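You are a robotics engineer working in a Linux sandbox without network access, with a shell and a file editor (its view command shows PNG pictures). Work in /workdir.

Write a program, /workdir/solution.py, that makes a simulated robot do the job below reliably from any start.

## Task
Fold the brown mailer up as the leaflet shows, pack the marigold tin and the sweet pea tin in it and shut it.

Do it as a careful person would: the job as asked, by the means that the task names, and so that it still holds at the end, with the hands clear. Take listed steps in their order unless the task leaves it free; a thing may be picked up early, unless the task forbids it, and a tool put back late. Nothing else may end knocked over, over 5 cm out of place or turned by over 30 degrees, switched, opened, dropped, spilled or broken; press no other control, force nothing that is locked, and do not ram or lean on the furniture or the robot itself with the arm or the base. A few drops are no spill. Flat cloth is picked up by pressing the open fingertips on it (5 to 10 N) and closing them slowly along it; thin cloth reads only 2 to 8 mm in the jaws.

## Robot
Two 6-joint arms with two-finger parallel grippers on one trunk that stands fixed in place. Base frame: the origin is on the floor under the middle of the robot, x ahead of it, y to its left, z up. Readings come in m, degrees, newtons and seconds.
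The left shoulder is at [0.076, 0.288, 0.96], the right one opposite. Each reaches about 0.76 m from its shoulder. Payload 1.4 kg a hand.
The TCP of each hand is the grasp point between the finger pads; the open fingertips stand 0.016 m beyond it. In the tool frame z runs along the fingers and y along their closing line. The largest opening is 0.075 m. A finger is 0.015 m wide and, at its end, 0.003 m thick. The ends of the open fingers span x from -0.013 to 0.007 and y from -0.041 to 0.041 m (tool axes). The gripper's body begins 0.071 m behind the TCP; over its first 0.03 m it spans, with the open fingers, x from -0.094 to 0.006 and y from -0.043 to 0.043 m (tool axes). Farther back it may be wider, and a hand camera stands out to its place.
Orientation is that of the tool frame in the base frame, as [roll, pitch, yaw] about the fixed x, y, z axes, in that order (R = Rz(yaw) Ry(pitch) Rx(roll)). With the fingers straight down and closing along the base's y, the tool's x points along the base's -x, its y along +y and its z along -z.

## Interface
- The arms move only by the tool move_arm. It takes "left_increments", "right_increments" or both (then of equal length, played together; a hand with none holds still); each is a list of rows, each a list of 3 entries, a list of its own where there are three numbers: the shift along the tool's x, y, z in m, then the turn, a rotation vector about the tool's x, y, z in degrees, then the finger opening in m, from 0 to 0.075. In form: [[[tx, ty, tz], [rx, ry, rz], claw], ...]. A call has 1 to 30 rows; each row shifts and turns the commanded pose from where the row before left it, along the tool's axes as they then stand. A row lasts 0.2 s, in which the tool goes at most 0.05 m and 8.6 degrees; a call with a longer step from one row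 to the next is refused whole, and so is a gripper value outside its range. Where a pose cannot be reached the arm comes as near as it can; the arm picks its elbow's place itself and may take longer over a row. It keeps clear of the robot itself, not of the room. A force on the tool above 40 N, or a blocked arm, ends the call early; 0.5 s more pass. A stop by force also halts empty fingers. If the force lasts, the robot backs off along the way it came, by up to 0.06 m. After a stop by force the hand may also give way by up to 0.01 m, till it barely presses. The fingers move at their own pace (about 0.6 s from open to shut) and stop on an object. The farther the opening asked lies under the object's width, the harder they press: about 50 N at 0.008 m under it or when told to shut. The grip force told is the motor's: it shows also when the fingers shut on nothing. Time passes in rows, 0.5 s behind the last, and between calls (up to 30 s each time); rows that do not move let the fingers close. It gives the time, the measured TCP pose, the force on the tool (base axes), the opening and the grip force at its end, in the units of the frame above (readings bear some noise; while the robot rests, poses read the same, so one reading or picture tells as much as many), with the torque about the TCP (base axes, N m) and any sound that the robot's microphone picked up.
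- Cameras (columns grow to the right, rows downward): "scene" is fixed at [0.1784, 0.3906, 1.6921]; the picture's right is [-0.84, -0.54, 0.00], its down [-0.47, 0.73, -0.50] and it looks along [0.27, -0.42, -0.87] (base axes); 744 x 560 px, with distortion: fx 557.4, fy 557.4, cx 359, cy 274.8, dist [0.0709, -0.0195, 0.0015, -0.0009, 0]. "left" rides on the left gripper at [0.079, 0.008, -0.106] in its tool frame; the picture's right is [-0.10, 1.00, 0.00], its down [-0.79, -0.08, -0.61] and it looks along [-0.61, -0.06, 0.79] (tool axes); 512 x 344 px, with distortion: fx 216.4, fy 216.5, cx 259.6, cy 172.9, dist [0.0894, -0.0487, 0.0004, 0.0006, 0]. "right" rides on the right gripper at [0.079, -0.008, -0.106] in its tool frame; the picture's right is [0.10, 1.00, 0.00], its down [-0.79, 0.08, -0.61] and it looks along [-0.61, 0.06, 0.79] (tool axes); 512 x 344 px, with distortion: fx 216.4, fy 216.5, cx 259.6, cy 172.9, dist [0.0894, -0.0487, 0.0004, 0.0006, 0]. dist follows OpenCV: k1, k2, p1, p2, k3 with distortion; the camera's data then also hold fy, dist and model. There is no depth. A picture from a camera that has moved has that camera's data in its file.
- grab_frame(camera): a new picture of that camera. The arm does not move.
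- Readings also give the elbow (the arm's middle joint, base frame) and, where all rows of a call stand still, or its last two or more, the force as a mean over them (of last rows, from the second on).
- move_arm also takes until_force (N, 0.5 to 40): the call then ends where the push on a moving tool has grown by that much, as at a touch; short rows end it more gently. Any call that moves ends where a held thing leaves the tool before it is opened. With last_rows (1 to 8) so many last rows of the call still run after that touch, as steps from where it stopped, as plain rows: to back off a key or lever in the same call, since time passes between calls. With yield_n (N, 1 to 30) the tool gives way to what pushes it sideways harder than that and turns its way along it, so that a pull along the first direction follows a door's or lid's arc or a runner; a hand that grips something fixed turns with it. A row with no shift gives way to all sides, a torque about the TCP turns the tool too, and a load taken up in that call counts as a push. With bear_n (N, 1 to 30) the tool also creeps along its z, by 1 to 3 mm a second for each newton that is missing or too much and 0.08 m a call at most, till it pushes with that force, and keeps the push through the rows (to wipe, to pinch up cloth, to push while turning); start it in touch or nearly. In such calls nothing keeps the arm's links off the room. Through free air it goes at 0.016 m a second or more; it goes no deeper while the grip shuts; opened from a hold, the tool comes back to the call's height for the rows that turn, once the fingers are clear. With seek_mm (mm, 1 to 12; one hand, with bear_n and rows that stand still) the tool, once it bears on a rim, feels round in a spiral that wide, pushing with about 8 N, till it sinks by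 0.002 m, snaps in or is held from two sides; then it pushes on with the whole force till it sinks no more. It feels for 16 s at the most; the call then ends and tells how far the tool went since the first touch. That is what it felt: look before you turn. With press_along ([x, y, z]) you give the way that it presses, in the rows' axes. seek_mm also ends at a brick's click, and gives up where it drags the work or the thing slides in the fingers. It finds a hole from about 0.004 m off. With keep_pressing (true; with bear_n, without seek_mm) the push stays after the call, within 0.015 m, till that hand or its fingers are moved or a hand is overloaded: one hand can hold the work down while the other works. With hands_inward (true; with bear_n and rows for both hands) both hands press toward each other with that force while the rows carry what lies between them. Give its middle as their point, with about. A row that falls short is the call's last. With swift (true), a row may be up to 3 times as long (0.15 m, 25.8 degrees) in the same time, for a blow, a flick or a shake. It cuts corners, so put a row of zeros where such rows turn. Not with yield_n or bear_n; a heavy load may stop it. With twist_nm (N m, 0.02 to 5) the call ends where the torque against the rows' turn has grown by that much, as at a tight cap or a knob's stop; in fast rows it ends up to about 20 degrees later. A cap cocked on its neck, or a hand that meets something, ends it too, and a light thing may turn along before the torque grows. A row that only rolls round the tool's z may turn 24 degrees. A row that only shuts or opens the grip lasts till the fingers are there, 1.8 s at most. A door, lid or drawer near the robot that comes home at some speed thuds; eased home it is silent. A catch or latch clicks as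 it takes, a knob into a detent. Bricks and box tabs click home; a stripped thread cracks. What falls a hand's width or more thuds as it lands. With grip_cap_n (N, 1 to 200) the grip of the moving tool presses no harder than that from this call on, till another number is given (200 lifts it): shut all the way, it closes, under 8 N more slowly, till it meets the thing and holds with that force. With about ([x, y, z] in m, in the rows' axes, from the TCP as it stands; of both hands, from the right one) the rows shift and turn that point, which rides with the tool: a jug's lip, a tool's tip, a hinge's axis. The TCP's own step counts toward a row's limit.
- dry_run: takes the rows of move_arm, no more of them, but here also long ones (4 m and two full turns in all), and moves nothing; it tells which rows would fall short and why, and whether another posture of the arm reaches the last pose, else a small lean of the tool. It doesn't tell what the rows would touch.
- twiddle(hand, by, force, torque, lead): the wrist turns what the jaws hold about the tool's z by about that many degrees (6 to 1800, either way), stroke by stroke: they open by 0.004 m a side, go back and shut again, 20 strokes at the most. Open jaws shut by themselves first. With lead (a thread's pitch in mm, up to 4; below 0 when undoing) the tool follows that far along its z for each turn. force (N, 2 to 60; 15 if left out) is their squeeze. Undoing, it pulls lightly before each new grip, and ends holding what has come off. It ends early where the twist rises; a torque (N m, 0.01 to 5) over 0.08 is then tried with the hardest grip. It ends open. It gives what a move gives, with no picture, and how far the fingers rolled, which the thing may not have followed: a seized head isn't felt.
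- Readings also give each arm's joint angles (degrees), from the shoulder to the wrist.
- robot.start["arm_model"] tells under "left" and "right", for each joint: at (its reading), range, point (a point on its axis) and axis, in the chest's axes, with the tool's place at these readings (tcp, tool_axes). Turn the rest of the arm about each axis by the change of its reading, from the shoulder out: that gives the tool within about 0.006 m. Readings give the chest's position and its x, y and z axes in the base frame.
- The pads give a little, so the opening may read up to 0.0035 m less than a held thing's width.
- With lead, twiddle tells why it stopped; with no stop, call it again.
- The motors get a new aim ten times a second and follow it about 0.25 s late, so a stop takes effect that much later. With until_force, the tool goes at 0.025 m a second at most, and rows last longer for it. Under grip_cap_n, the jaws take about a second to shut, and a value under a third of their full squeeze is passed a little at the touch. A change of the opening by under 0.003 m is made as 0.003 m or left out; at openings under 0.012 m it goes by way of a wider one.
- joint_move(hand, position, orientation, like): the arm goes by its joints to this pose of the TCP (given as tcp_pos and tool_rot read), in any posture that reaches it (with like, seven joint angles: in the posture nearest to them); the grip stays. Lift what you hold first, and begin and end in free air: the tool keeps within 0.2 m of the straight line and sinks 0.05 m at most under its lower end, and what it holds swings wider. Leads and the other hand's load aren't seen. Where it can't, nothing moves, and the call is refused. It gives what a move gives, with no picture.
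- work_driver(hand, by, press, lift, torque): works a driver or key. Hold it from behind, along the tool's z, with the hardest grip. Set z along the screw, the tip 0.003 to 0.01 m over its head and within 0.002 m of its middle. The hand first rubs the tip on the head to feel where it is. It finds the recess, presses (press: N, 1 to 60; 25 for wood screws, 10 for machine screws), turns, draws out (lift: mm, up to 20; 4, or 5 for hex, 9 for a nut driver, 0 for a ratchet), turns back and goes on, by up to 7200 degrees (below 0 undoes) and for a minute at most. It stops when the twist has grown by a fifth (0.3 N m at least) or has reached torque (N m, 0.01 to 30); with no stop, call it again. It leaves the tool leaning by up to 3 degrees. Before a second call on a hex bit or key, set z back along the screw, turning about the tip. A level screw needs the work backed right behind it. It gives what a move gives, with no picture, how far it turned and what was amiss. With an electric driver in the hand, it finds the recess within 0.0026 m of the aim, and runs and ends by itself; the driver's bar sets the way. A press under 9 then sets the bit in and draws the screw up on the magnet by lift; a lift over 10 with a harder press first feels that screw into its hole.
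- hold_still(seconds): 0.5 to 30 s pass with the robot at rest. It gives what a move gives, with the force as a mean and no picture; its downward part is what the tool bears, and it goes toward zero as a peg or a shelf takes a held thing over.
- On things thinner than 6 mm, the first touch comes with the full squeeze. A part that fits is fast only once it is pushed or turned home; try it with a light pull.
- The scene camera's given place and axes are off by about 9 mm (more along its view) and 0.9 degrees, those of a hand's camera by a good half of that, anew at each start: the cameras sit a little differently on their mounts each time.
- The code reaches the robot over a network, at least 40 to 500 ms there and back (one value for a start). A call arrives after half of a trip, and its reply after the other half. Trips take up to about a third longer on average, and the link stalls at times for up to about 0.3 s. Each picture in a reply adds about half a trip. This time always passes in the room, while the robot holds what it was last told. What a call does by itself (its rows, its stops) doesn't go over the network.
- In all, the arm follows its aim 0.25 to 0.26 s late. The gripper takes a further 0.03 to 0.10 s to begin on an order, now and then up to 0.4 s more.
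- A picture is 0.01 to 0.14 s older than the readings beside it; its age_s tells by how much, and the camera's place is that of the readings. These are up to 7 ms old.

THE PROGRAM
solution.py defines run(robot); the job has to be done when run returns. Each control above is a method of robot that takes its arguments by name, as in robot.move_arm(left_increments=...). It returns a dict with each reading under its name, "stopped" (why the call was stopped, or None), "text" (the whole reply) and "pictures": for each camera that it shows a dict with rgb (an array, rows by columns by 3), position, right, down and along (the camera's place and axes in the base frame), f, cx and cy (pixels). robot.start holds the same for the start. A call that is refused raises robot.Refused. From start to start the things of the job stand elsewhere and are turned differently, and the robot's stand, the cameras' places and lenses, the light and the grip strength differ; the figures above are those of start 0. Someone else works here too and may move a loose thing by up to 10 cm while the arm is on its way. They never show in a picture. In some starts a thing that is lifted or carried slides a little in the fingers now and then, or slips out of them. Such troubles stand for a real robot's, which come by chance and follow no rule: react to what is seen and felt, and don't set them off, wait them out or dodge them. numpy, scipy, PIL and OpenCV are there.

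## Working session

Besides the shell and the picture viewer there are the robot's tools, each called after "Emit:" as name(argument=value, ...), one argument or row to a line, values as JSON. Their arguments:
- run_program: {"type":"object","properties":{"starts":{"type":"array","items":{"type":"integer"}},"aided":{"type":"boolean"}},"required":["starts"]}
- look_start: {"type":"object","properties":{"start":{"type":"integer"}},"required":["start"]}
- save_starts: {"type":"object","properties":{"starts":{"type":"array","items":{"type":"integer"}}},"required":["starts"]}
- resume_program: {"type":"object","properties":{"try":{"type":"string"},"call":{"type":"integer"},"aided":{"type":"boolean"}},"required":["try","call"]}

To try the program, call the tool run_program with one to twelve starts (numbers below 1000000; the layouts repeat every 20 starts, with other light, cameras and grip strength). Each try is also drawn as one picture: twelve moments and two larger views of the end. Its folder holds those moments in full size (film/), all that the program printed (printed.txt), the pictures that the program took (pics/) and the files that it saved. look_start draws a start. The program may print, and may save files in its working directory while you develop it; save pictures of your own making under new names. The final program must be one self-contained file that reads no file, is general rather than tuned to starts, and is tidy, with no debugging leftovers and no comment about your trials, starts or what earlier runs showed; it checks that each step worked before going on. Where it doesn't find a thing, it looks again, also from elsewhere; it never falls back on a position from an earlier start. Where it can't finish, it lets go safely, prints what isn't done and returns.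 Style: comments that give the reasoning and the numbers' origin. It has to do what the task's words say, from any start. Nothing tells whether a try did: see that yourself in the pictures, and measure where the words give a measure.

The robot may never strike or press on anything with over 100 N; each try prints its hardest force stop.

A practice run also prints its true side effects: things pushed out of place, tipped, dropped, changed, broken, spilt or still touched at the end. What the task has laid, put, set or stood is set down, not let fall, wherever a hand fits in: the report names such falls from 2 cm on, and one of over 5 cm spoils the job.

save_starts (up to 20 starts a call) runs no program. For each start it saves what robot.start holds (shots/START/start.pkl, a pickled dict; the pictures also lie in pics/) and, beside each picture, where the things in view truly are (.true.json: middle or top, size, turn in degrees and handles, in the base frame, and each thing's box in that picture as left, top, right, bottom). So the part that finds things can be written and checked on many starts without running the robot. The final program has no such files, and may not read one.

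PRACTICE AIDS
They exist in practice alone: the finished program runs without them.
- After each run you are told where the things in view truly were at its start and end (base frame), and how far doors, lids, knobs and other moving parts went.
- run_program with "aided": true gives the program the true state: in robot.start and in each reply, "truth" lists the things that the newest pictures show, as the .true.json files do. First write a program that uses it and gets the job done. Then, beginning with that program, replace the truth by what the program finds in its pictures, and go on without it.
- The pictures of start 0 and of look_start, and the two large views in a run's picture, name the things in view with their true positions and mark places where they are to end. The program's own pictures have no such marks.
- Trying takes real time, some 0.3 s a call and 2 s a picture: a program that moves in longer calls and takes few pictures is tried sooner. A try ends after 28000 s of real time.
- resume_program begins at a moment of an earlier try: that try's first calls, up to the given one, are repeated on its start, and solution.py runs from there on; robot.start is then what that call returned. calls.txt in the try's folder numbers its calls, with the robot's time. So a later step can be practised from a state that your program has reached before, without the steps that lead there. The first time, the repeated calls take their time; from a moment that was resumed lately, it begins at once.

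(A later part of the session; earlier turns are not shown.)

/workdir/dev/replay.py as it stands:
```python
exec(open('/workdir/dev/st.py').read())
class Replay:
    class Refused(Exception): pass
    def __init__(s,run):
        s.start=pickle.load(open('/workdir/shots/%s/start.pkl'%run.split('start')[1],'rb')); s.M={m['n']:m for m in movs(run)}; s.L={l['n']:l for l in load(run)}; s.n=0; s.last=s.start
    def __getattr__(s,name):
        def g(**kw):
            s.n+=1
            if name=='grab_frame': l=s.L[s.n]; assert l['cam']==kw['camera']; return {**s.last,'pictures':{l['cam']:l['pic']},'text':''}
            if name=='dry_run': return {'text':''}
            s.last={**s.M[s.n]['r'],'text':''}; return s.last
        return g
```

```bash
cd /workdir; cat src/n_job.py; cat src/l_xsurvey.py
```

```text
# ---- Folding and packing ----


class Folder(Mover):
    """How each stroke is played."""

    def __init__(self, robot):
        super().__init__(robot)
        self.clicked = set()        # the sides whose tabs have been heard to go home

    @contextmanager
    def listening(self, side, arm):
        """Notes a click, however the moves end; gives a function that tells whether there has been one yet."""
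        before = arm.clicks
        try:
            yield lambda: arm.clicks > before
        finally:
            if arm.clicks > before:
                self.clicked.add(side)

    def prise(self, name, grip):
        """As the jaws close, the inner tip draws the card against the outer one, and then sticks and slips by turns.
        The roll has to begin while it sticks, and before it has got far onto the flap, which it would hold down."""
        grip.play("near", step=20, free=True)
        grip.arm.settle()
        grip.play("land", step=3)
        tilt = 3
        for notches in range(6, -2, -1):
            grip.play([prise_key(name, notches, max(0, (notches - 5) * NOTCH), tilt, press=22)], step=3)
            tilt += np.clip(0.2 * (grip.arm.grip - 7), -0.6, 0.6)       # at about 7 N, both tips bear alike
            if notches <= 1 and grip.arm.grip >= 8:
                break
        grip.play(prise_roll(name, notches), swing=5.5)
        grip.play("away", step=8)

    def wedge(self, grip):
        grip.play("near", step=15, free=True)
        grip.arm.settle()
        grip.play("under", step=3)

    def overfold(self, grip, beyond):
        grip.play("over")
        grip.insist("over", beyond)
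        grip.play("back")
        grip.play("away", step=12)

    def raise_wall(self, grip):
        """The fingertip may catch at the lid's crease, and from there would fold the lid instead.
        It takes up to 8 N toward the wall's foot to get it past, and a sway helps."""
        self.wedge(grip)
        grip.play("rise")
        key = grip.stroke.runs["rise"][-1]
        down = unit(np.cross(key.force, X * key.force[1]))
        for more in (3, 6, 9):
            if grip.lag(key)[2] < -7:
                grip.play([key.varied(u * X, more * down) for u in (12, -12, 0)])
        if grip.lag(key)[2] < -14:
            raise Trouble("the fingertip does not slide down the wall")
        self.overfold(grip, 4)      # under 7 N the arm bends by about that much, which its readings do not show

    def fold_ear(self, grip):
        grip.play("near", step=15, free=True)
        grip.arm.settle()
        self.overfold(grip, 3)

    def square_wall(self, grip):
        grip.take_hold()
        grip.play("right")
        grip.let_go()

    def raise_flap(self, grip):
        self.wedge(grip)
        grip.play("rise")
        grip.play("back")
        grip.play("away", step=12)

    def roll_flap(self, side, grip):
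        """The squeeze is light, as a harder one would only hold the inner wall against the ears."""
        grip.play("near", step=15, free=True)
        grip.play("over")
        grip.play("down", step=4)
        with self.listening(side, grip.arm) as clicked:
            grip.play("shut")
            grip.pinch("shut", 4)
            for key in grip.stroke.runs["home"]:
                if not clicked():
                    grip.play([key])
            grip.play(grip.stroke.runs["away"][:1])
            grip.let_go()

    def press_home(self, side, grip):
        grip.play("near", step=15, free=True)
        grip.arm.settle()
        with self.listening(side, grip.arm):
            grip.play("press", step=3)
            grip.let_go()

    def fold_wing(self, grip):
        grip.play("near", step=15, free=True)
        grip.arm.settle()
        grip.play("sweep")
        grip.play("shut")
        grip.pinch("shut", 50)
        grip.let_go()

    def bend_tuck(self, grip):
        grip.play("near", step=15, free=True)
        grip.pinch("shut", 15)
        grip.play("bend", step=10, swing=7)
        grip.play("back", step=10, swing=7)
        grip.let_go()

    def packing(self, name, angles):
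        """The step that puts a tin down: at one end of the box, or well beside the tin that is already there."""
        beside = [-np.sign(u) * np.clip(68 - abs(u), 36, 47) for u, _, _ in self.packed.values()]
        return Packing(angles, name, (beside[0] if beside else 72 * TINS.index(name) - 36, -3), self)

    def reach_for(self, name, put):
        """Brings the open hand over a tin, and follows it if the hand's camera shows it elsewhere."""
        step = self.packing(name, self.angles)
        grip = lambda G: Grip(self, put.arm, pick_stroke(self.things[name], self.box, [(G, 0)]), G)
        for _ in range(3):
            G = step.pick(put, self.box, self)[1]
            if G is None:
                raise Trouble(f"the {name} is out of reach")
            grip(G).come()
            before = self.things.pop(name).place[:3, 3]
            now = self.note_tin(name, self.look(put.arm.hand), before[:2], 120)
            if now is None or name in self.packed:
                break
            if np.linalg.norm(now - before) < 12:
                return grip(G)
        raise Trouble(f"the {name} is not where it was")

    def set_down(self, grip):
        grip.play("near", step=10)
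        grip.arm.settle()
        grip.play("down", step=3)
        if not self.holds_tin(grip.arm):
            raise Trouble("the tin has slipped out")
        grip.arm.load = np.zeros((0, 3))
        grip.let_go()

    def holds_tin(self, arm):
        """Jaws that a tin has left take a second to show it."""
        arm.read(self.robot.hold_still(seconds=1))
        return 2 * TIN_RADIUS - 12 < arm.gap < 2 * TIN_RADIUS + 5

    def pack(self, name, put):
        arm, pick = put.arm, self.reach_for(name, put)
        pick.play("near", step=15, free=True)
        arm.settle()
        pick.play("down")
        pick.pinch("down", 25)
        tin = self.things.pop(name)
        if not self.holds_tin(arm):
            pick.let_go()
            raise Trouble(f"the {name} was missed")
        arm.load = apply(inverse(arm.pose()) @ tin.place, ring(TIN_RADIUS, tin.height - TIN_HEIGHT))
        try:
            pick.play([pick.stroke.runs["down"][-1].varied(15 * Z)])
            put.pinching = True
            put.come()
            self.aim_at_box(put)
            self.set_down(put)
        except Trouble:
            if len(arm.load) and self.holds_tin(arm):
                pick.come()
                self.set_down(pick)
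            elif len(arm.load):
                arm.load, self.dropped[name] = np.zeros((0, 3)), arm.pose()[:2, 3]
            raise
        self.packed[name] = put.stroke.keys[0].frame[:3, 3]     # as felt, unless the picture tells otherwise
        self.note_tin(name, self.look(arm.hand), self.box[:2, 3], 120)

    def lower_lid(self, grip):
        grip.play("near", step=15, free=True)
        grip.play("draw")
        grip.play("away")

    def shut_lid(self, grip):
        """The tuck's spring holds the soft arm back, which is made up for before the tuck goes down behind the wall."""
        grip.play("near", step=15, free=True)
        grip.arm.settle()
        grip.play("bend", step=5)
        key = grip.stroke.runs["bend"][-1]
        more = np.clip(grip.lag(key) @ BACK - 3, 0, 8) * BACK
        grip.play([onward.varied(more) for onward in [key, key, *grip.stroke.runs["sink"]]], step=5)
        grip.play("press", step=4)
        grip.play("away", step=12)


class Surveyor(Watcher):
    """Finds what is on the table, and measures the robot against the flat blank."""

    def __init__(self, robot):
        super().__init__(robot)
        self.packed = {}        # where in the box each tin has been seen
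        self.dropped = {}       # where a tin has slipped out of the hand

    def persist(self, looking):
        """Looks up to four times, with the hands drawn back in between."""
        for _ in range(3):
            try:
                return looking()
            except Trouble as trouble:
                print(f"Looking again: {trouble}.")
            for arm in self.arms.values():
                self.withdraw(arm)
        return looking()

    def survey(self):
        self.find_blank()
        self.find_things(self.measure_arms())

    def measure_arms(self):
        """Calibrates both arms and the scene camera, and returns the views. They disagree if the blank is moved."""
        shots, touches, views = [], [], []
        for arm in self.arms.values():
            self.park(arm.partner)
            postures = [arm.chain.home]
            for distances in [(340, 420)] * 2 + [(210, 260, 340)] * 6:
                views += self.add_shot(arm, distances, postures, shots)
                self.box, misses = calibrate(shots, touches, self.box)
            good = sum(shot[0] is arm and miss < 6 for shot, miss in zip(shots, misses))
            if good < 5 or sum(np.greater(misses, 6)) > 2:
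                raise Trouble("the pictures of the flat mailer do not agree with each other")
            shots = list(compress(shots, np.less(misses, 6)))
            touches.append(self.touch(arm))
            self.box = calibrate(shots, touches, self.box)[0]
        for arm in self.arms.values():
            self.park(arm)
            self.doubts[arm.hand] = (1, 0.25)
        for view in views:
            view.camera = self.box @ view.camera
        seen = self.camera_on_blank(self.look("scene"))
        if seen:
            self.scene, self.doubts["scene"] = self.box @ seen[0], (4, 0.4)
        return views

    def find_things(self, views):
        """The table's edge, the leaflet beyond the blank, and the tins on their board."""
        x, y, _ = placement(self.box)
        views.append(self.look("scene"))
        self.edge = find_edge(views, (x, y))
        leaflet = find_leaflet(views[-1:], (x + 300, y, 0))
        if leaflet is None:
            view = self.look_at(vec(x + 250, y, TABLE + 60), distances=(450, 520))[1]
            leaflet = find_leaflet([view], (x + 300, y, 0))
        if leaflet is not None:
            self.things["leaflet"] = Thing(leaflet @ pose(200 * X), vec(200, 220), 4, 280, 0.5)
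        for name in TINS:
            self.seek_tin(name, views[-1:])
        a, b = (self.things[name].place[:2, 3] for name in TINS)
        self.things["board"] = Thing(placed(*(a + b) / 2, angle_of(*b - a) + 90), vec(55, 100), 0, BOARD)
        self.note_board(self.look_at(vec(*(a + b) / 2, TABLE))[1])

    def note_board(self, view):
        board = self.things.get("board")
        place = board and find_board([view], placement(board.place))
        if place is not None:
            board.place = place

    def note_tin(self, name, view, near, span):
        """Looks for a tin round a place; it stands on the board, unless it is seen off it, or in the box."""
        for find in [find_tin] + [find_upturned_tin] * (name in self.dropped):
            foot, place = BOARD, find(name, view, near, span, BOARD)
            if place is not None and "board" in self.things and self.things["board"].beside(place[:3, 3]) > 0:
                foot, place = 0, find(name, view, place[:2, 3], 24, 0)
            if place is not None:
                break
        else:
            return None
        self.things[name] = Thing(place, vec(0, 0), TIN_RADIUS, foot + TIN_HEIGHT)
        spot = apply(inverse(self.box), place[:3, 3])
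        self.packed.pop(name, None)
        if (abs(spot[:2]) < (60, 33)).all():       # the inside, less a tin's radius, and 7 mm for what is seen amiss
            self.packed[name] = spot
            del self.things[name]
        return place[:3, 3]

    def seek_tin(self, name, views):
        """Finds a tin roughly in these views or in new ones from all over the table, and then from close by:
        from straight above, but at a slant if it has fallen and may be upside down."""
        fallen = [self.dropped[name]] * 2 if name in self.dropped else []
        liking = lambda arm, poses: (20 if fallen else -20) * (poses @ arm.mount)[:, 2, 2]
        far = (self.look_at(vec(max(x, self.edge + 150), y, TABLE), distances=(400, 460))[1]
               for x, y in [*fallen, *product((350, 520), (-150, -350, 100, 350))])
        for view in chain(views, far):
            near = self.note_tin(name, view, (self.edge + 250, 0), 480)
            if near is not None:
                view = self.look_at(near + 30 * Z, distances=(230, 300, 400), liking=liking)[1]
                self.note_board(view)
                if self.note_tin(name, view, near[:2], 60) is not None:
                    return
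            self.things.pop(name, None)
            self.packed.pop(name, None)
        raise Trouble(f"the {name} is nowhere to be seen")

    def find_blank(self):
        """Each camera is still some cm off in its own way, and the blank looks much the same when turned by a third.
        So its likeliest places are tried in each view by itself, and one of the best must be borne out by the edges."""
        views = [self.look("scene")]
        for arm in self.arms.values():
            self.park(arm)
        for x, y in ((330, 150), (330, 400), (330, -150), (450, 100)):
            arm, view = self.look_at(vec(x, y, TABLE), None, (400, 460), lambda arm, poses: -poses[:, 0, 3] / 20)
            views += [view, self.look("scene")]
            self.park(arm)
            rated = rate_places(views, attrgetter("card"), FLAT, (380, 100, 0), (210, 420, 174), (21, 21, 12))
            found = [[(*self.blank_in(view, place), view) for view in views] for place in best_few(*rated, 10)]
            for sights in sorted(found, key=lambda sights: -sum(map(itemgetter(1), sights)))[:3]:
                place, share, view = max(sights, key=itemgetter(1))
                self.box = placed(*place)
                if share > 0.4 and self.camera_on_blank(copy(view)):
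                    # Till the leaflet is found, the hands keep to this side of the blank's far end.
                    self.things["leaflet"] = Thing(placed(place[0] + 500, place[1], 0), vec(300, 600), 0, 330, 0.3)
                    return
        raise Trouble("the mailer is nowhere to be seen")

    def blank_in(self, view, near):
        """Where one view has the blank, and the share of it that it shows there."""
        for spans, steps in (((64, 64, 16), (8, 8, 4)), ((9, 9, 4), (3, 3, 1))):
            near, share = search([view], lambda view: view.card, FLAT, near, spans, steps)
        return near, share

    def camera_on_blank(self, view):
        """The view's camera in the blank's frame and the covariance of that, or None if it does not show the blank."""
        place, share = self.blank_in(view, placement(self.box))
        view.camera = self.box @ inverse(placed(*place)) @ view.camera
        shape, covariance, (view,) = fit(Shape(self.box, {}), [view], FIXED, (30, 30, 24, 18, 14, 10, 7, 5, 3, 2, 2))
        agreed, count = agreement(shape, [view])
        if share > 0.25 and agreed > 0.6 and count > 50:
            return inverse(self.box) @ view.camera, covariance[-6:, -6:]
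        return None

    def add_shot(self, arm, distances, postures, shots):
        """Looks at the blank in a posture that differs as much as may be from the earlier ones.
        Returns the view, if it is any good, with its camera in the blank's frame."""
        def unlike(arm, poses):
            weights = vec(1, 1, 1, 1, 1, 0.35)
            return cdist(arm.chain.rough(poses)[0] * weights, postures * weights).min(1) / 3

        view = self.look_at(apply(self.box, 30 * Y), [arm], distances, unlike)[1]
        postures.append(arm.q)
        seen = self.camera_on_blank(view)
        if seen:
            # The joints' play adds about 1 mm and 0.3 degrees to what the picture leaves open.
            weights = np.linalg.inv(np.linalg.cholesky(seen[1] + np.diag(np.repeat((1, 0.3), 3) ** 2)))
            marks = fingertip_marks(arm.gap)
            pixels = [find_fingertip(view.picture, near) for near in project(view.picture, arm.mount, marks)]
            found = [pixel is not None for pixel in pixels]
            pixels = np.reshape(list(compress(pixels, found)), (-1, 2))
            shots.append((arm, arm.q, seen[0], weights, marks[found], pixels, view.picture))
            view.camera = seen[0]
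        return [view] if seen else []

    def touch(self, arm):
        """Sets the shut fingertips lightly on the card, which tells their length."""
        stroke = floor_hold(product((-110, 0, 110), (-30, 30)))
        plan = Step({}, stroke, hands=[arm.hand]).plan(self.box, self, -np.inf)
        if not plan:
            raise Trouble(f"the {arm.hand} hand cannot reach the mailer")
        grip = plan[1]
        grip.come()
        grip.play("near", step=20, free=True)
        arm.settle()
        grip.play([Key(CARD * Z, force=-4 * Z)], step=3)
        touch = arm, arm.q, apply(inverse(grip.chosen), apply(grip.chosen, 16 * Z) * [1, 1, 0])
        grip.play("away", step=10)
        return touch
```

```bash
cd /workdir; for s in 120 123 128; do echo == $s; cut -c1-260 runs/098_start$s/story.txt | sed -n 5,22p; done; cat src/e_things.py; cat src/z1.py; cat src/t4.py
```

```text
== 120
132 pff ;l 6 ;8 0.97 f=13
157 ptf ;to 375,60,0 ;l 0 ;11 0.96 slid17 ;l 24 ;13 0.97
205 ptf ;l 24 ;15 0.96
233 ptf ;to 375,60,0 ;l 0 ;18 0.93 slid39 ;l 0 ;20 0.92 t=18
273 rbw ;to 375,60,0 ;l 0 ;23 0.91 slid17 ;l 10 ;26 0.86 b=95 rbe=-41 lbe=-41
326 rfw ;r 20~12 ;aim 27 0.00/85 46 ;! the box is not where it was ['begin', 'begin', 'aim_at_box'] ;28 0.76* l=5 slid60
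347 rfw ;r 10~12 ;aim 29 0.02/67 27 ;! the box is not where it was ['begin', 'begin', 'aim_at_box'] ;30 0.88
360 rfw ;r 10~12 ;aim 31 0.02/66 27 ;! the box is not where it was ['begin', 'begin', 'aim_at_box'] ;32 0.89
373 rfw ;r 10~12 ;aim 33 0.02/66 27 ;! the box is not where it was ['begin', 'begin', 'aim_at_box'] ;34 0.88
386 rfw ;! there is no place for the box where the arms can work on it ['arrange', 'bring_to_hand', 'best_place'] ;35 0.89
393 rfw ;! there is no place for the box where the arms can work on it ['arrange', 'bring_to_hand', 'best_place'] ;36 0.90
400 rfw ;! there is no place for the box where the arms can work on it ['arrange', 'bring_to_hand', 'best_place'] ;37 0.89
407 rfw ;! there is no place for the box where the arms can work on it ['arrange', 'bring_to_hand', 'best_place'] ;38 0.89
STOP 8 attempts to raise the front wall have failed
== 123
122 prif ;l 0 ;5 0.94 ri=12
144 pff ;l 0 ;7 0.95
167 pff ;l 0 ;9 0.95
187 pff ;to 375,120,15 ;l 0 ;12 0.91 slid25 ;l 0 ;14 0.90 f=14
232 ptf ;l 12 ;16 0.94 t=15
256 rbw ;to 375,30,0 ;l 0 ;19 0.91 slid19 ;to 375,30,0 ;l 0 ;22 0.88 ;to 375,30,0 ;l 0 ;25 0.89 ;to 375,30,0 ;l 0 ;28 0.89 slid32 ;l 10 ;31 0.81 b=95 rbe=-41 lbe=-39
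371 rfw ;! there is no place for the box where the arms can work on it ['arrange', 'bring_to_hand', 'best_place'] ;32 0.88
378 rfw ;to 450,240,-30 ;l 30~12 ;34 0.88 b=91 slid16 ;r 0~12 ;37 0.77 f=31 slid23
419 rfw ;to 475,90,-60 ;l 10 ;39 0.83 ;to 475,150,-45 ;l 10 ;41 0.79 ;r 10 ;aim 42 0.02/164 160 ;! the box is not where it was ['begin', 'begin', 'aim_at_box'] ;43 0.74 b=101 slid17
463 rfw ;! there is no place for the box where the arms can work on it ['arrange', 'bring_to_hand', 'best_place'] ;44 0.77 l=4
470 rfw ;! there is no place for the box where the arms can work on it ['arrange', 'bring_to_hand', 'best_place'] ;45 0.77
477 rfw ;! there is no place for the box where the arms can work on it ['arrange', 'bring_to_hand', 'best_place'] ;46 0.77
484 rfw ;! there is no place for the box where the arms can work on it ['arrange', 'bring_to_hand', 'best_place'] ;47 0.77
491 rfw ;! there is no place for the box where the arms can work on it ['arrange', 'bring_to_hand', 'best_place'] ;48 0.78
STOP 8 attempts to raise the front wall have failed
== 128
124 prif ;l 12 ;5 0.95 ri=13
149 pff ;to 325,90,0 ;l 0 ;8 0.95 ;l 6 ;10 0.93 f=11
192 ptf ;l 0 ;12 0.94 t=7
215 ptf ;l 0 ;14 0.94 t=18
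239 rbw ;to 325,90,0 ;l 0 ;17 0.94 ;to 325,90,0 ;l 0 ;20 0.93 slid34 ;l 10 ;23 0.84 b=89 rbe=-39 lbe=-38
310 rfw ;r 0 ;aim 24 0.78/99 19 ;aim 25 0.05/81 63 ;! the box is not where it was ['begin', 'begin', 'aim_at_box'] ;26 0.87 f=7 t=50 rbe=-28 lbe=-31 li=22 slid22
329 rfw ;r 0~12 ;! there is no free way for the left hand ['begin', 'begin', 'come'] ;27 0.90 li=12
336 rfw ;to 350,270,-15 ;r 0~12 ;29 0.86 b=82 ;r 0~12 ;aim 30 0.73/145 17 ;aim 31 0.54/129 13 ;32 0.87 f=84 t=70 rfe=-9 lfe=-9
383 flbei ;to 325,90,-90 ;l 0 ;34 0.88 rbe=-37 ;l 5 ;37 0.88 lbe=87
425 flfei ;to 325,90,-120 ;r 0 ;39 0.84 ;l 0 ;42 0.85 f=74 lfe=85
468 frbei ;to 325,90,-90 ;r 0 ;44 0.88 f=84 ;r 5 ;47 0.87 b=71 rbe=79
512 frfei ;to 325,90,90 ;l 0 ;49 0.90 ;to 325,90,90 ;r 10 ;51 0.85 ;l 0 ;54 0.89 f=72 rfe=84
568 sbw ;! there is no place for the box where the arms can work on it ['arrange', 'bring_to_hand', 'best_place'] ;55 0.85
575 sbw ;! there is no place for the box where the arms can work on it ['arrange', 'bring_to_hand', 'best_place'] ;56 0.85
582 sbw ;! there is no place for the box where the arms can work on it ['arrange', 'bring_to_hand', 'best_place'] ;57 0.85
589 sbw ;! there is no place for the box where the arms can work on it ['arrange', 'bring_to_hand', 'best_place'] ;58 0.85
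596 sbw ;! there is no place for the box where the arms can work on it ['arrange', 'bring_to_hand', 'best_place'] ;59 0.85
603 sbw ;! there is no place for the box where the arms can work on it ['arrange', 'bring_to_hand', 'best_place'] ;60 0.85


# ---- Finding the tins, their board, the leaflet and the table's edge ----

TINS = ("marigold tin", "sweet pea tin")


def ring(radius, height, count=16):
    return np.array([(radius * cos(a), radius * sin(a), height) for a in np.arange(count) * 360 / count])


def pattern(inside, outside):
    """Points for `search`, with signs that make a perfect match come to 1 in each view."""
    counts = np.array([len(inside), len(outside)])
    return np.vstack([inside, outside]), np.repeat(counts.sum() / counts * [1, -1], counts)


def narrow_down(views, image, marks, place, *stages):
    for spans, steps in stages:
        place, share = search(views, image, marks[0], place, spans, steps, marks[1])
    return place, share


def lid_colours(name, view):
    """Pictures that are 1 on a tin's lid. The sweet pea's is purple. The marigold's is orange: redder than yellow
    cloth, and warmer than card, though by how much depends on the exposure."""
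    if name == "marigold tin":
        red = np.clip((view.redness - 0.28 * view.warmth) / 0.07, 0, 1)
        return [red * np.clip((view.warmth - level) / 0.17, 0, 1) for level in (0.4, 0.57, 0.76)]
    purple = np.clip((view.redness - 0.42 * view.warmth - 0.14) / 0.12, 0, 1)
    return [purple * (view.warmth < 0.25) * (view.light > -1.7)]


def find_tin(name, view, near, span, foot):
    """A lid shows as a ring of colour round its white label. Returns the tin's place, or None."""
    top, found = foot + TIN_HEIGHT, []
    rings = np.vstack([ring(23, top - 2), ring(38, top - 4), ring(5, top, 4)])
    rough = rings, np.repeat((2.25, -2.25, -5.4), (16, 16, 4))
    fine = pattern(ring(24, top - 4, 40), ring(29, top - 4, 40))
    for colour in lid_colours(name, view):
        place, share = narrow_down([view], lambda view: colour, rough, (*near, 0), ((span, span, 0), (4, 4, 1)))
        found.append((share, narrow_down([view], lambda view: colour, fine, place, ((5, 5, 0), (0.5, 0.5, 1)))[0]))
    share, place = max(found, key=itemgetter(0))
    return placed(*place) if share > 0.3 else None


def find_upturned_tin(name, view, near, span, foot):
    """A tin that has fallen on its lid is bare metal, but for an arc of colour at its foot, on the camera's side."""
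    arc = lambda radius, height: ring(radius, foot + height, 32)[np.arange(-5, 6)]
    points, signs = pattern(arc(27, 4), np.vstack([arc(26, 19), arc(34, 0)]))
    spots = grid(*(at + np.arange(-span, span, max(1, span / 180)) for at in near), TABLE).reshape(-1, 3)
    facing = turn(Z, angle_of(*(view.camera[:3, 3] - spots).T[:2]))
    pixels = view.pixels(spots[:, None] + points @ facing.transpose(0, 2, 1))
    shares = np.max([(read_at(colour, pixels) * signs).mean(1) for colour in lid_colours(name, view)], 0)
    shares *= (abs(read_at(view.warmth, view.pixels(spots[:, None] + ring(18, foot + TIN_HEIGHT, 8)))) < 0.2).mean(1)
    return pose(spots[shares.argmax()]) if shares.max() > 0.45 else None


def find_board(views, near):
    """The 110 x 200 mm board under the tins, by its card-coloured rim; None if that does not show."""
    square = [(a, b) for a, b in product(np.linspace(-1, 1, 7), repeat=2) if 1 in (abs(a), abs(b))]
    rim = lambda u, v: [(a * u, b * v, BOARD) for a, b in square]
    place, share = narrow_down(views, lambda view: view.card / 2, pattern(rim(48, 93), rim(66, 111)), near,
                               ((104, 104, 36), (8, 8, 6)), ((6, 6, 4), (2, 2, 2)))
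    return placed(*place) if share > 0.45 else None


def find_leaflet(views, near):
    """The middle of the leaflet's foot, or None. The sheet is 434 mm wide and leans back by 30 degrees;
    its nine drawings, 138 mm apart and 88 above each other, are darker than the paper between them."""
    on_sheet = lambda spots: [((up + b) * sin(30), across + a, (up + b) * cos(30))
                              for across in (-138, 0, 138) for up in (50, 138, 226) for a, b in spots]
    marks = pattern(on_sheet(list(product((-18, 0, 18), (-14, 4)))),
                    on_sheet([(-62, -24), (62, -24), (-62, 8), (62, 8), (50, 36)]))
    place, share = narrow_down(views, lambda view: -np.clip(view.light, -0.8, 0.6) * view.known, marks, near,
                               ((150, 210, 32), (15, 21, 8)), ((15, 18, 6), (5, 6, 2)))
    return placed(*place) if share > 0.2 else None


def find_edge(views, blank):
    """The x of the table's near edge: the line before the blank's middle where most views change from smooth grey."""
    xs, ys = blank[0] - np.arange(80, 230, 2.0), np.arange(-350, 351, 10.0)
    best = 0, xs[0]
    for slant in np.arange(-0.06, 0.061, 0.01):
        spots, total = grid(xs, blank[1] + ys, TABLE) + np.outer(slant * ys, X), 0
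        for view in views:
            light, warmth, known = (read_at(image, view.pixels(spots + vec(-4, 4, 12)[:, None, None, None] * X))
                                    for image in (view.light, view.warmth, view.known))
            step = np.minimum(abs(np.diff(light, axis=0)) + 2 * abs(np.diff(warmth, axis=0)), 0.25)
            total += ((step[0] - step[1]) * (known.min(0) > 0.9) * (abs(warmth[1]) < 0.12) * (warmth[0] < 0.35)).sum(1)
        best = max(best, (total.max(), xs[total.argmax()] + 150 * abs(slant)))
    return best[1] if best[0] > 4 else xs[0]


import time, traceback
class W: pass
TN={'front':'front wall','back':'back wall','lid':'lid','tuck':'tuck flap'}
for s_ in('left','right'): TN.update({s_+' outer':s_+' outer wall',s_+' top':s_+' wall top',s_+' inner':s_+' inner wall',s_+' wing':s_+' lid wing',s_+' front ear':s_+' front ear',s_+' back ear':s_+' back ear'})
def short(n): return ''.join(w[0] for w in n.split() if w!='the')
LOG=[]
def say(*a): LOG.append(' '.join(map(str,a)))
def ints(v): return ','.join('%.0f'%x for x in v)
_agree=agreement
def agreement(*a): W.agree=r=_agree(*a); return r
_choose=Stroke.choose
class Dev(Job):
    HELP=False; ev=[]; K=None; last={}; stop=None; cks=()
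    def mock(B): return hasattr(type(B.robot.r),'mock')
    def aided(B): return 'brown mailer' in B.robot.truth
    def true(B): R=B.robot; return B.K@R.box(),{n:R.truth[t]['now'] for n,t in TN.items() if t in R.truth}
    def look(B,camera):
        v=Job.look(B,camera); B.robot.pics[-1].update(camera=v.camera,doubt=B.doubts[camera],cast=v.cast); return v
    def survey(B):
        Job.survey(B)
        if B.mock(): B.edge=B.box[0,3]-125
        B.K=B.box@inverse(B.robot.box()) if B.aided() else None
        say('survey',B.robot.n,ints(placement(B.box)),'edge %.0f'%B.edge,*[short(n)+' '+ints(placement(t.place)) for n,t in B.things.items()],'scene',B.doubts['scene'][0])
    def event(B,kind,f):
        e=dict(kind=kind,box=B.box,angles=dict(B.angles),guesses=list(B.guesses),trail=list(B.trail),locked=dict(B.locked),things=deepcopy(B.things),edge=B.edge,first=len(B.robot.pics),n=B.robot.n,task=B.task); B.ev.append(e); bad=None
        try: f()
        except Trouble as t: bad=t
        e.update(last=len(B.robot.pics),got=(B.box,dict(B.angles)),agree=W.agree,true=B.true() if B.K is not None else None); return e,bad
    def inspect(B):
        if B.mock():
            M=B.robot.r; M.box=B.box; M.angles.update(B.guesses[0] if B.guesses else {}); B.clicked|=set(SIDES); B.angles={n:np.float64(a) for n,a in {**M.angles,**B.locked}.items()}; B.guesses=[]; B.trail=[]
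            return
        e,bad=B.event('inspect',lambda:Job.inspect(B)); o=[]
        if e['true']:
            box,A=e['true']; d=placement(inverse(box)@B.box); err={n:B.angles.get(n,0)-a for n,a in A.items() if TN[n] in B.robot.now}
            for s_ in SIDES:
                if s_+' top' in err and s_+' inner' in err: err[s_+' inner']+=err.pop(s_+' top')
            o=['%s=%.0f'%(short(n),a) for n,a in A.items() if abs(a-B.last.get(n,0))>3 and not B.last.update({n:a})]+['|']+['%s%+.0f'%(short(n),x) for n,x in err.items() if abs(x)>5]
            if abs(d*[1,1,3]).max()>10: o.append('d'+ints(d))
            if B.robot.truth['brown mailer']['tilt']: o.append('TILT%s'%B.robot.truth['brown mailer']['tilt'])
            if B.HELP and not B.mock() and (bad or max(map(abs,err.values()),default=0)>12 or abs(d*[1,1,3]).max()>25):
                o.append('HELP'); B.angles={n:a for n,a in A.items() if n in B.angles}|B.locked; B.guesses=[]; B.trail=[]; bad=None; B.box=box if abs(d*[1,1,3]).max()>12 else B.box
        else: o=['%s=%.0f'%(short(n),a) for n,a in B.angles.items() if abs(a-B.last.get(n,0))>4 and not B.last.update({n:a})]
        slid=haul(placement(e['box']),placement(B.box))
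        say(' ',len(B.ev)-1,'%.2f'%W.agree[0]+'*'*((e['last']-e['first'])//3-1),*o,'slid%.0f'%slid if slid>12 else '')
        if bad: raise bad
    def aim_at_box(B,grip):
        if B.mock(): return
        e,bad=B.event('aim',lambda:Job.aim_at_box(B,grip)); d=haul(placement(e['box']),placement(B.box)); e['seen']=grip.seen
        if W.agree[0]<.5 or d>8: say('  aim',len(B.ev)-1,'%.2f/%.0f'%W.agree,'%.0f'%d)
        if bad and not(B.HELP and e['true'] and haul(placement(e['true'][0]),placement(B.box))<25): raise bad
    def slide_toward(B,goal): say('  to',ints(goal)); Job.slide_toward(B,goal)
    def note_tin(B,name,view,near,span):
        if B.mock() and B.task.startswith('pack') and span==120 and np.allclose(near,B.box[:2,3]): B.packed[name]=vec(72*TINS.index(name)-36,0,0); return
        r=Job.note_tin(B,name,view,near,span)
        if B.task: say('  tin',None if r is None else ints(B.packed.get(name,r)[:2]))
        return r
    def attempt(B,task,later):
        B.task=task.name; R=B.robot; save_state(B); say('%d %s'%(R.n,short(task.name)))
        if B.stop and B.stop(task): raise KeyboardInterrupt
        try: Job.attempt(B,task,later)
        except Trouble as t: say('  !',str(t)[:110],[f.name for f in traceback.extract_tb(t.__traceback__)][2:5]); raise
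    def begin(B,grip,holder=None):
        say('  '+grip.arm.hand[0],'%.0f'%np.degrees(np.arccos(-grip.G[2,2]))+'~%d'%B.leeway*bool(B.leeway)); return Job.begin(B,grip,holder)
def save_state(B):
    d={k:v for k,v in B.__dict__.items() if k not in('robot','arms','tasks','charts','stop','ev','survey','worker')}; R=B.robot
    arms={h:{k:v for k,v in a.__dict__.items() if k not in('robot','chain','partner')}|{'chain':a.chain.__dict__} for h,a in B.arms.items()}
    d['things']={n:t.__dict__ for n,t in B.things.items()}; W.states[R.n]=pickle.dumps(dict(n=R.n,arms=arms,obj=d,truth=R.truth))
def thing(d): t=Thing.__new__(Thing); t.__dict__.update(d); return t
from copy import deepcopy
W.states={}
def make(robot):
    if 'CK' in globals():
        R,d=restore(robot); B=Dev.__new__(Dev); B.leeway=0; B.passed=set(); B.dropped={}; B.latest=None; B.worker=R.arms['left']; B.__dict__.update(d); B.robot=R; B.arms=R.arms; B.things={n:thing(t) for n,t in d['things'].items()}; B.casts={k:v if isinstance(v,list) else [v]*5 for k,v in B.casts.items()}; B.charts={}; B.tasks=[]; B.list_tasks(); B.survey=lambda:None
    else: R=Spy(robot); B=Dev(R); R.arms=B.arms; B.task=''; B.last={}
    B.ev=[]; return R,B
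def run(robot):
    R,B=make(robot); t=time.process_time(); end='DONE'
    if 'setup' in globals(): setup(B)
    try:
        with redirect_stdout(out:=io.StringIO()):
            try: B.finish()
            except (Trouble,robot.Refused) as e: end='STOP %s'%e
            B.stand_clear()
    except KeyboardInterrupt: end='halted'
    except Exception as e: end='CRASH %r %s'%(e,[(f.name,f.line[:80]) for f in traceback.extract_tb(e.__traceback__)][-3:])
    open('out.txt','w').write(out.getvalue())
    for e in B.ev: e['things']={n:t.__dict__ for n,t in e['things'].items()}
    R.save(); pickle.dump(B.ev,open('ev.pkl','wb')); pickle.dump(W.states,open('states.pkl','wb'))
    open('story.txt','w').write(''.join((' ;'+l[1:] if l[0]==' ' else '\n'+l).rstrip() for l in LOG).replace(';  ',';').replace('; ',';')+'\n'+end+'\n')
    print(end,R.n,'calls, cpu %.0f'%(time.process_time()-t),'again:',{short(k):len(v) for k,v in B.tried.items() if len(v)>1},'help',sum('HELP' in l for l in LOG))
import io
from contextlib import redirect_stdout
def setup(B):
    B.stop=lambda task: 'wing' in task.name
```

```bash
cd /workdir; cat dev/st.py; cat dev/mockbot.py | head -120; cat /tmp/lf3.py
```

```text
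exec(open('/workdir/dev/vis.py').read())
def job_at(path,n,s=17):
    S=pickle.load(open((path if path[0]=='/' else rdir(path))+'/states.pkl','rb')); ck=pickle.loads(S[n]); B=Job(Fake(s))
    for h,d in ck['arms'].items(): a=B.arms[h]; a.chain.__dict__.update(d.pop('chain')); a.__dict__.update(d)
    B.__dict__.update(ck['obj']); B.things={n:thing(t) for n,t in B.things.items()}; return B
def thing(d): t=Thing.__new__(Thing); t.__dict__.update(d); return t
def events(run): return pickle.load(open(rdir(run)+'/ev.pkl','rb'))
ints=lambda v:','.join('%.0f'%x for x in v)
def ev_views(run,k,_c={}):
    if run not in _c: _c[run]=(load(run),events(run))
    L,E=_c[run]; e=E[k]; s=int(run.split('start')[1])%20; A={h:Arm(Fake(s),h) for h in('left','right')}; V=[]
    things=[thing(t) for t in e['things'].values()]
    for l in L[e['first']:e['last']]:
        v=mkview(l,A,l.get('cast'),l.get('doubt')); v.name=l['cam']
        v.discount(lambda spots: np.all([spots[:,0]>e['edge'],np.linalg.norm(spots[:,:2]-(350,100),axis=1)<650]+[t.beside(spots)>12 for t in things],0)); V.append(v)
    return e,V
def save(im,p='/tmp/a.png'): cv2.imwrite(p,np.ascontiguousarray(im[...,::-1]))
# kinematic stand-in with drawn pictures: catches Python errors before a real try
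import sys,os,pickle,runpy,io,contextlib,numpy as np,cv2,time,glob,json
from scipy.spatial.transform import Rotation
g=runpy.run_path(os.environ.get('SOL','/workdir/solution.py'))['run'].__globals__; globals().update({k:v for k,v in g.items() if not k.startswith('__')})
class Mock:
    mock=True; Refused=OSError
    def __init__(s,n):
        s.st=st=pickle.load(open(f'/workdir/shots/{n}/start.pkl','rb')); s.start=st; s.T={}; s.q={}; s.op={}; s.ch={}; s.mount={}; s.t=0; s.calls=0; s.npics=0; s.tr={}
        for f in glob.glob(f'/workdir/shots/{n}/pics/*.true.json'):
            t=json.load(open(f)); s.tr.update({x['name']:x for x in (t if isinstance(t,list) else t.get('things',t))})
        for h in('left','right'): a=Arm(s,h); s.T[h],s.q[h],s.op[h],s.ch[h],s.mount[h]=a.told,a.q,.075,a.chain,a.mount
        m=s.tr['brown mailer']; s.box=placed(m['centre'][0]*1e3,m['centre'][1]*1e3,m['yaw']); s.angles={}; st['truth']=list(s.tr.values())
    def reply(s):
        r=dict(stopped=None,text='',t=s.t,truth=list(s.tr.values())); s.calls+=1
        for h,T in s.T.items():
            s.q[h]=s.ch[h].solve(T,s.q[h])[0]
            r.update({h+'_tcp_pos':T[:3,3]/1e3,h+'_tool_rot':Rotation.from_matrix(T[:3,:3]).as_euler('xyz',degrees=True),h+'_joint angles':np.insert(s.q[h],2,0),h+'_wrist_force':[0,0,0],h+'_torque':[0,0,0],h+'_opening':s.op[h],h+'_grasp_force':0})
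        return r
    def move_arm(s,**kw):
        for h in s.T:
            for t,r,o in kw.get(h+'_increments',[]):
                assert np.linalg.norm(t)<=.05 and np.linalg.norm(r)<=8.6 and 0<=o<=.075,(t,r,o)
                s.T[h]=s.T[h]@pose(np.array(t)*1e3,from_rotvec(r)); s.cap=kw.get('grip_cap_n',getattr(s,'cap',0)); s.op[h]=.052 if s.cap==25 else o; s.q[h]=s.ch[h].solve(s.T[h],s.q[h])[0]; s.t+=.2
        s.t+=.8; return s.reply()
    def joint_move(s,hand,position,orientation,**kw):
        s.T[hand]=pose(np.array(position)*1e3,Rotation.from_euler('xyz',orientation,degrees=True).as_matrix()); return s.reply()
    def hold_still(s,**kw): s.t+=kw['seconds']; return s.reply()
    def dry_run(s,**kw): return {}
    def grab_frame(s,camera):
        p=dict(s.st['pictures'][camera]); s.npics+=1
        if camera!='scene':
            C=s.T[camera]@s.mount[camera]; p.update(position=C[:3,3]/1e3,right=C[:3,0],down=C[:3,1],along=C[:3,2]); im=np.full_like(p['rgb'],190)
            def poly(P,col):
                P=P[(P-C[:3,3])@C[:3,2]>15]
                if len(P)>2: cv2.fillPoly(im,[np.round(8*np.clip(project(p,C,P),-3000,3000)).astype(np.int32)],col,cv2.LINE_AA,3)
            for n,T in panel_poses(s.angles).items(): poly(apply(s.box@T,RIMS[n]),(200,168,130))
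            if 'marigold tin' in s.tr and 'sweet pea tin' in s.tr:
                cs=[np.array(s.tr[n]['centre'])*1e3 for n in TINS]; poly(apply(placed(*(cs[0]+cs[1])[:2]/2,angle_of(*(cs[0]-cs[1])[:2])+90),[(55,100,11),(-55,100,11),(-55,-100,11),(55,-100,11)]),(200,168,130))
                for c,col in zip(cs,((235,120,45),(130,80,170))): poly(c+ring(26.5,13),col)
            for sd in(-1,1): poly(apply(s.T[camera],[(6.2,sd*(s.op[camera]*500+y),z) for y,z in((0,16),(2.4,16),(25,-45),(0,-45))]),(50,50,50))
            p['rgb']=im
        return dict(pictures={camera:p},truth=list(s.tr.values()))
os.makedirs('/tmp/mock',exist_ok=True); os.chdir('/tmp/mock')
Arm.settle=lambda s,tolerance=0:None; Arm.learn=lambda s,b:None; Arm.command_for=lambda s,q,push:s.chain.forward(q)
if __name__=='__main__':
  for n in [int(a) for a in sys.argv[1:] if a!='-v']:
    M=Mock(n); t=time.time(); LOG.clear(); W.states.clear(); os.makedirs(f'/tmp/mock/{n}',exist_ok=True); os.chdir(f'/tmp/mock/{n}')
    try: run(M)
    except Exception:
        import traceback; e=sys.exc_info(); print([(f.name,f.line[:100]) for f in traceback.extract_tb(e[2])][-3:],repr(e[1]))
    print(open('story.txt').read() if '-v' in sys.argv else '','mock',n,'sim %.0f s, %d calls, %d pics, cpu %.0f s'%(M.t,M.calls,M.npics,time.time()-t))
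exec(open('/workdir/dev/replay.py').read())
import sys
for s in sys.argv[1:]:
    B=Job(Replay('098_start'+s)); B.find_blank(); views=B.measure_arms()+[B.look('scene')]; pickle.dump((B.box,[v.__dict__ for v in views]),open('/tmp/views%s.pkl'%s,'wb'))
    x,y,_=placement(B.box); t=time.time(); o=[]
    _nd=narrow_down
    def narrow_down(*a): r=_nd(*a); o.append('%s:%.2f'%(ints(r[0]),r[1])); return r
    for V in(views[-1:],views[:-1],views): find_leaflet(V,(x+300,y,0))
    narrow_down=_nd; print(s,ints((x,y)),*o,'%.0fs'%(time.time()-t),flush=True)
```

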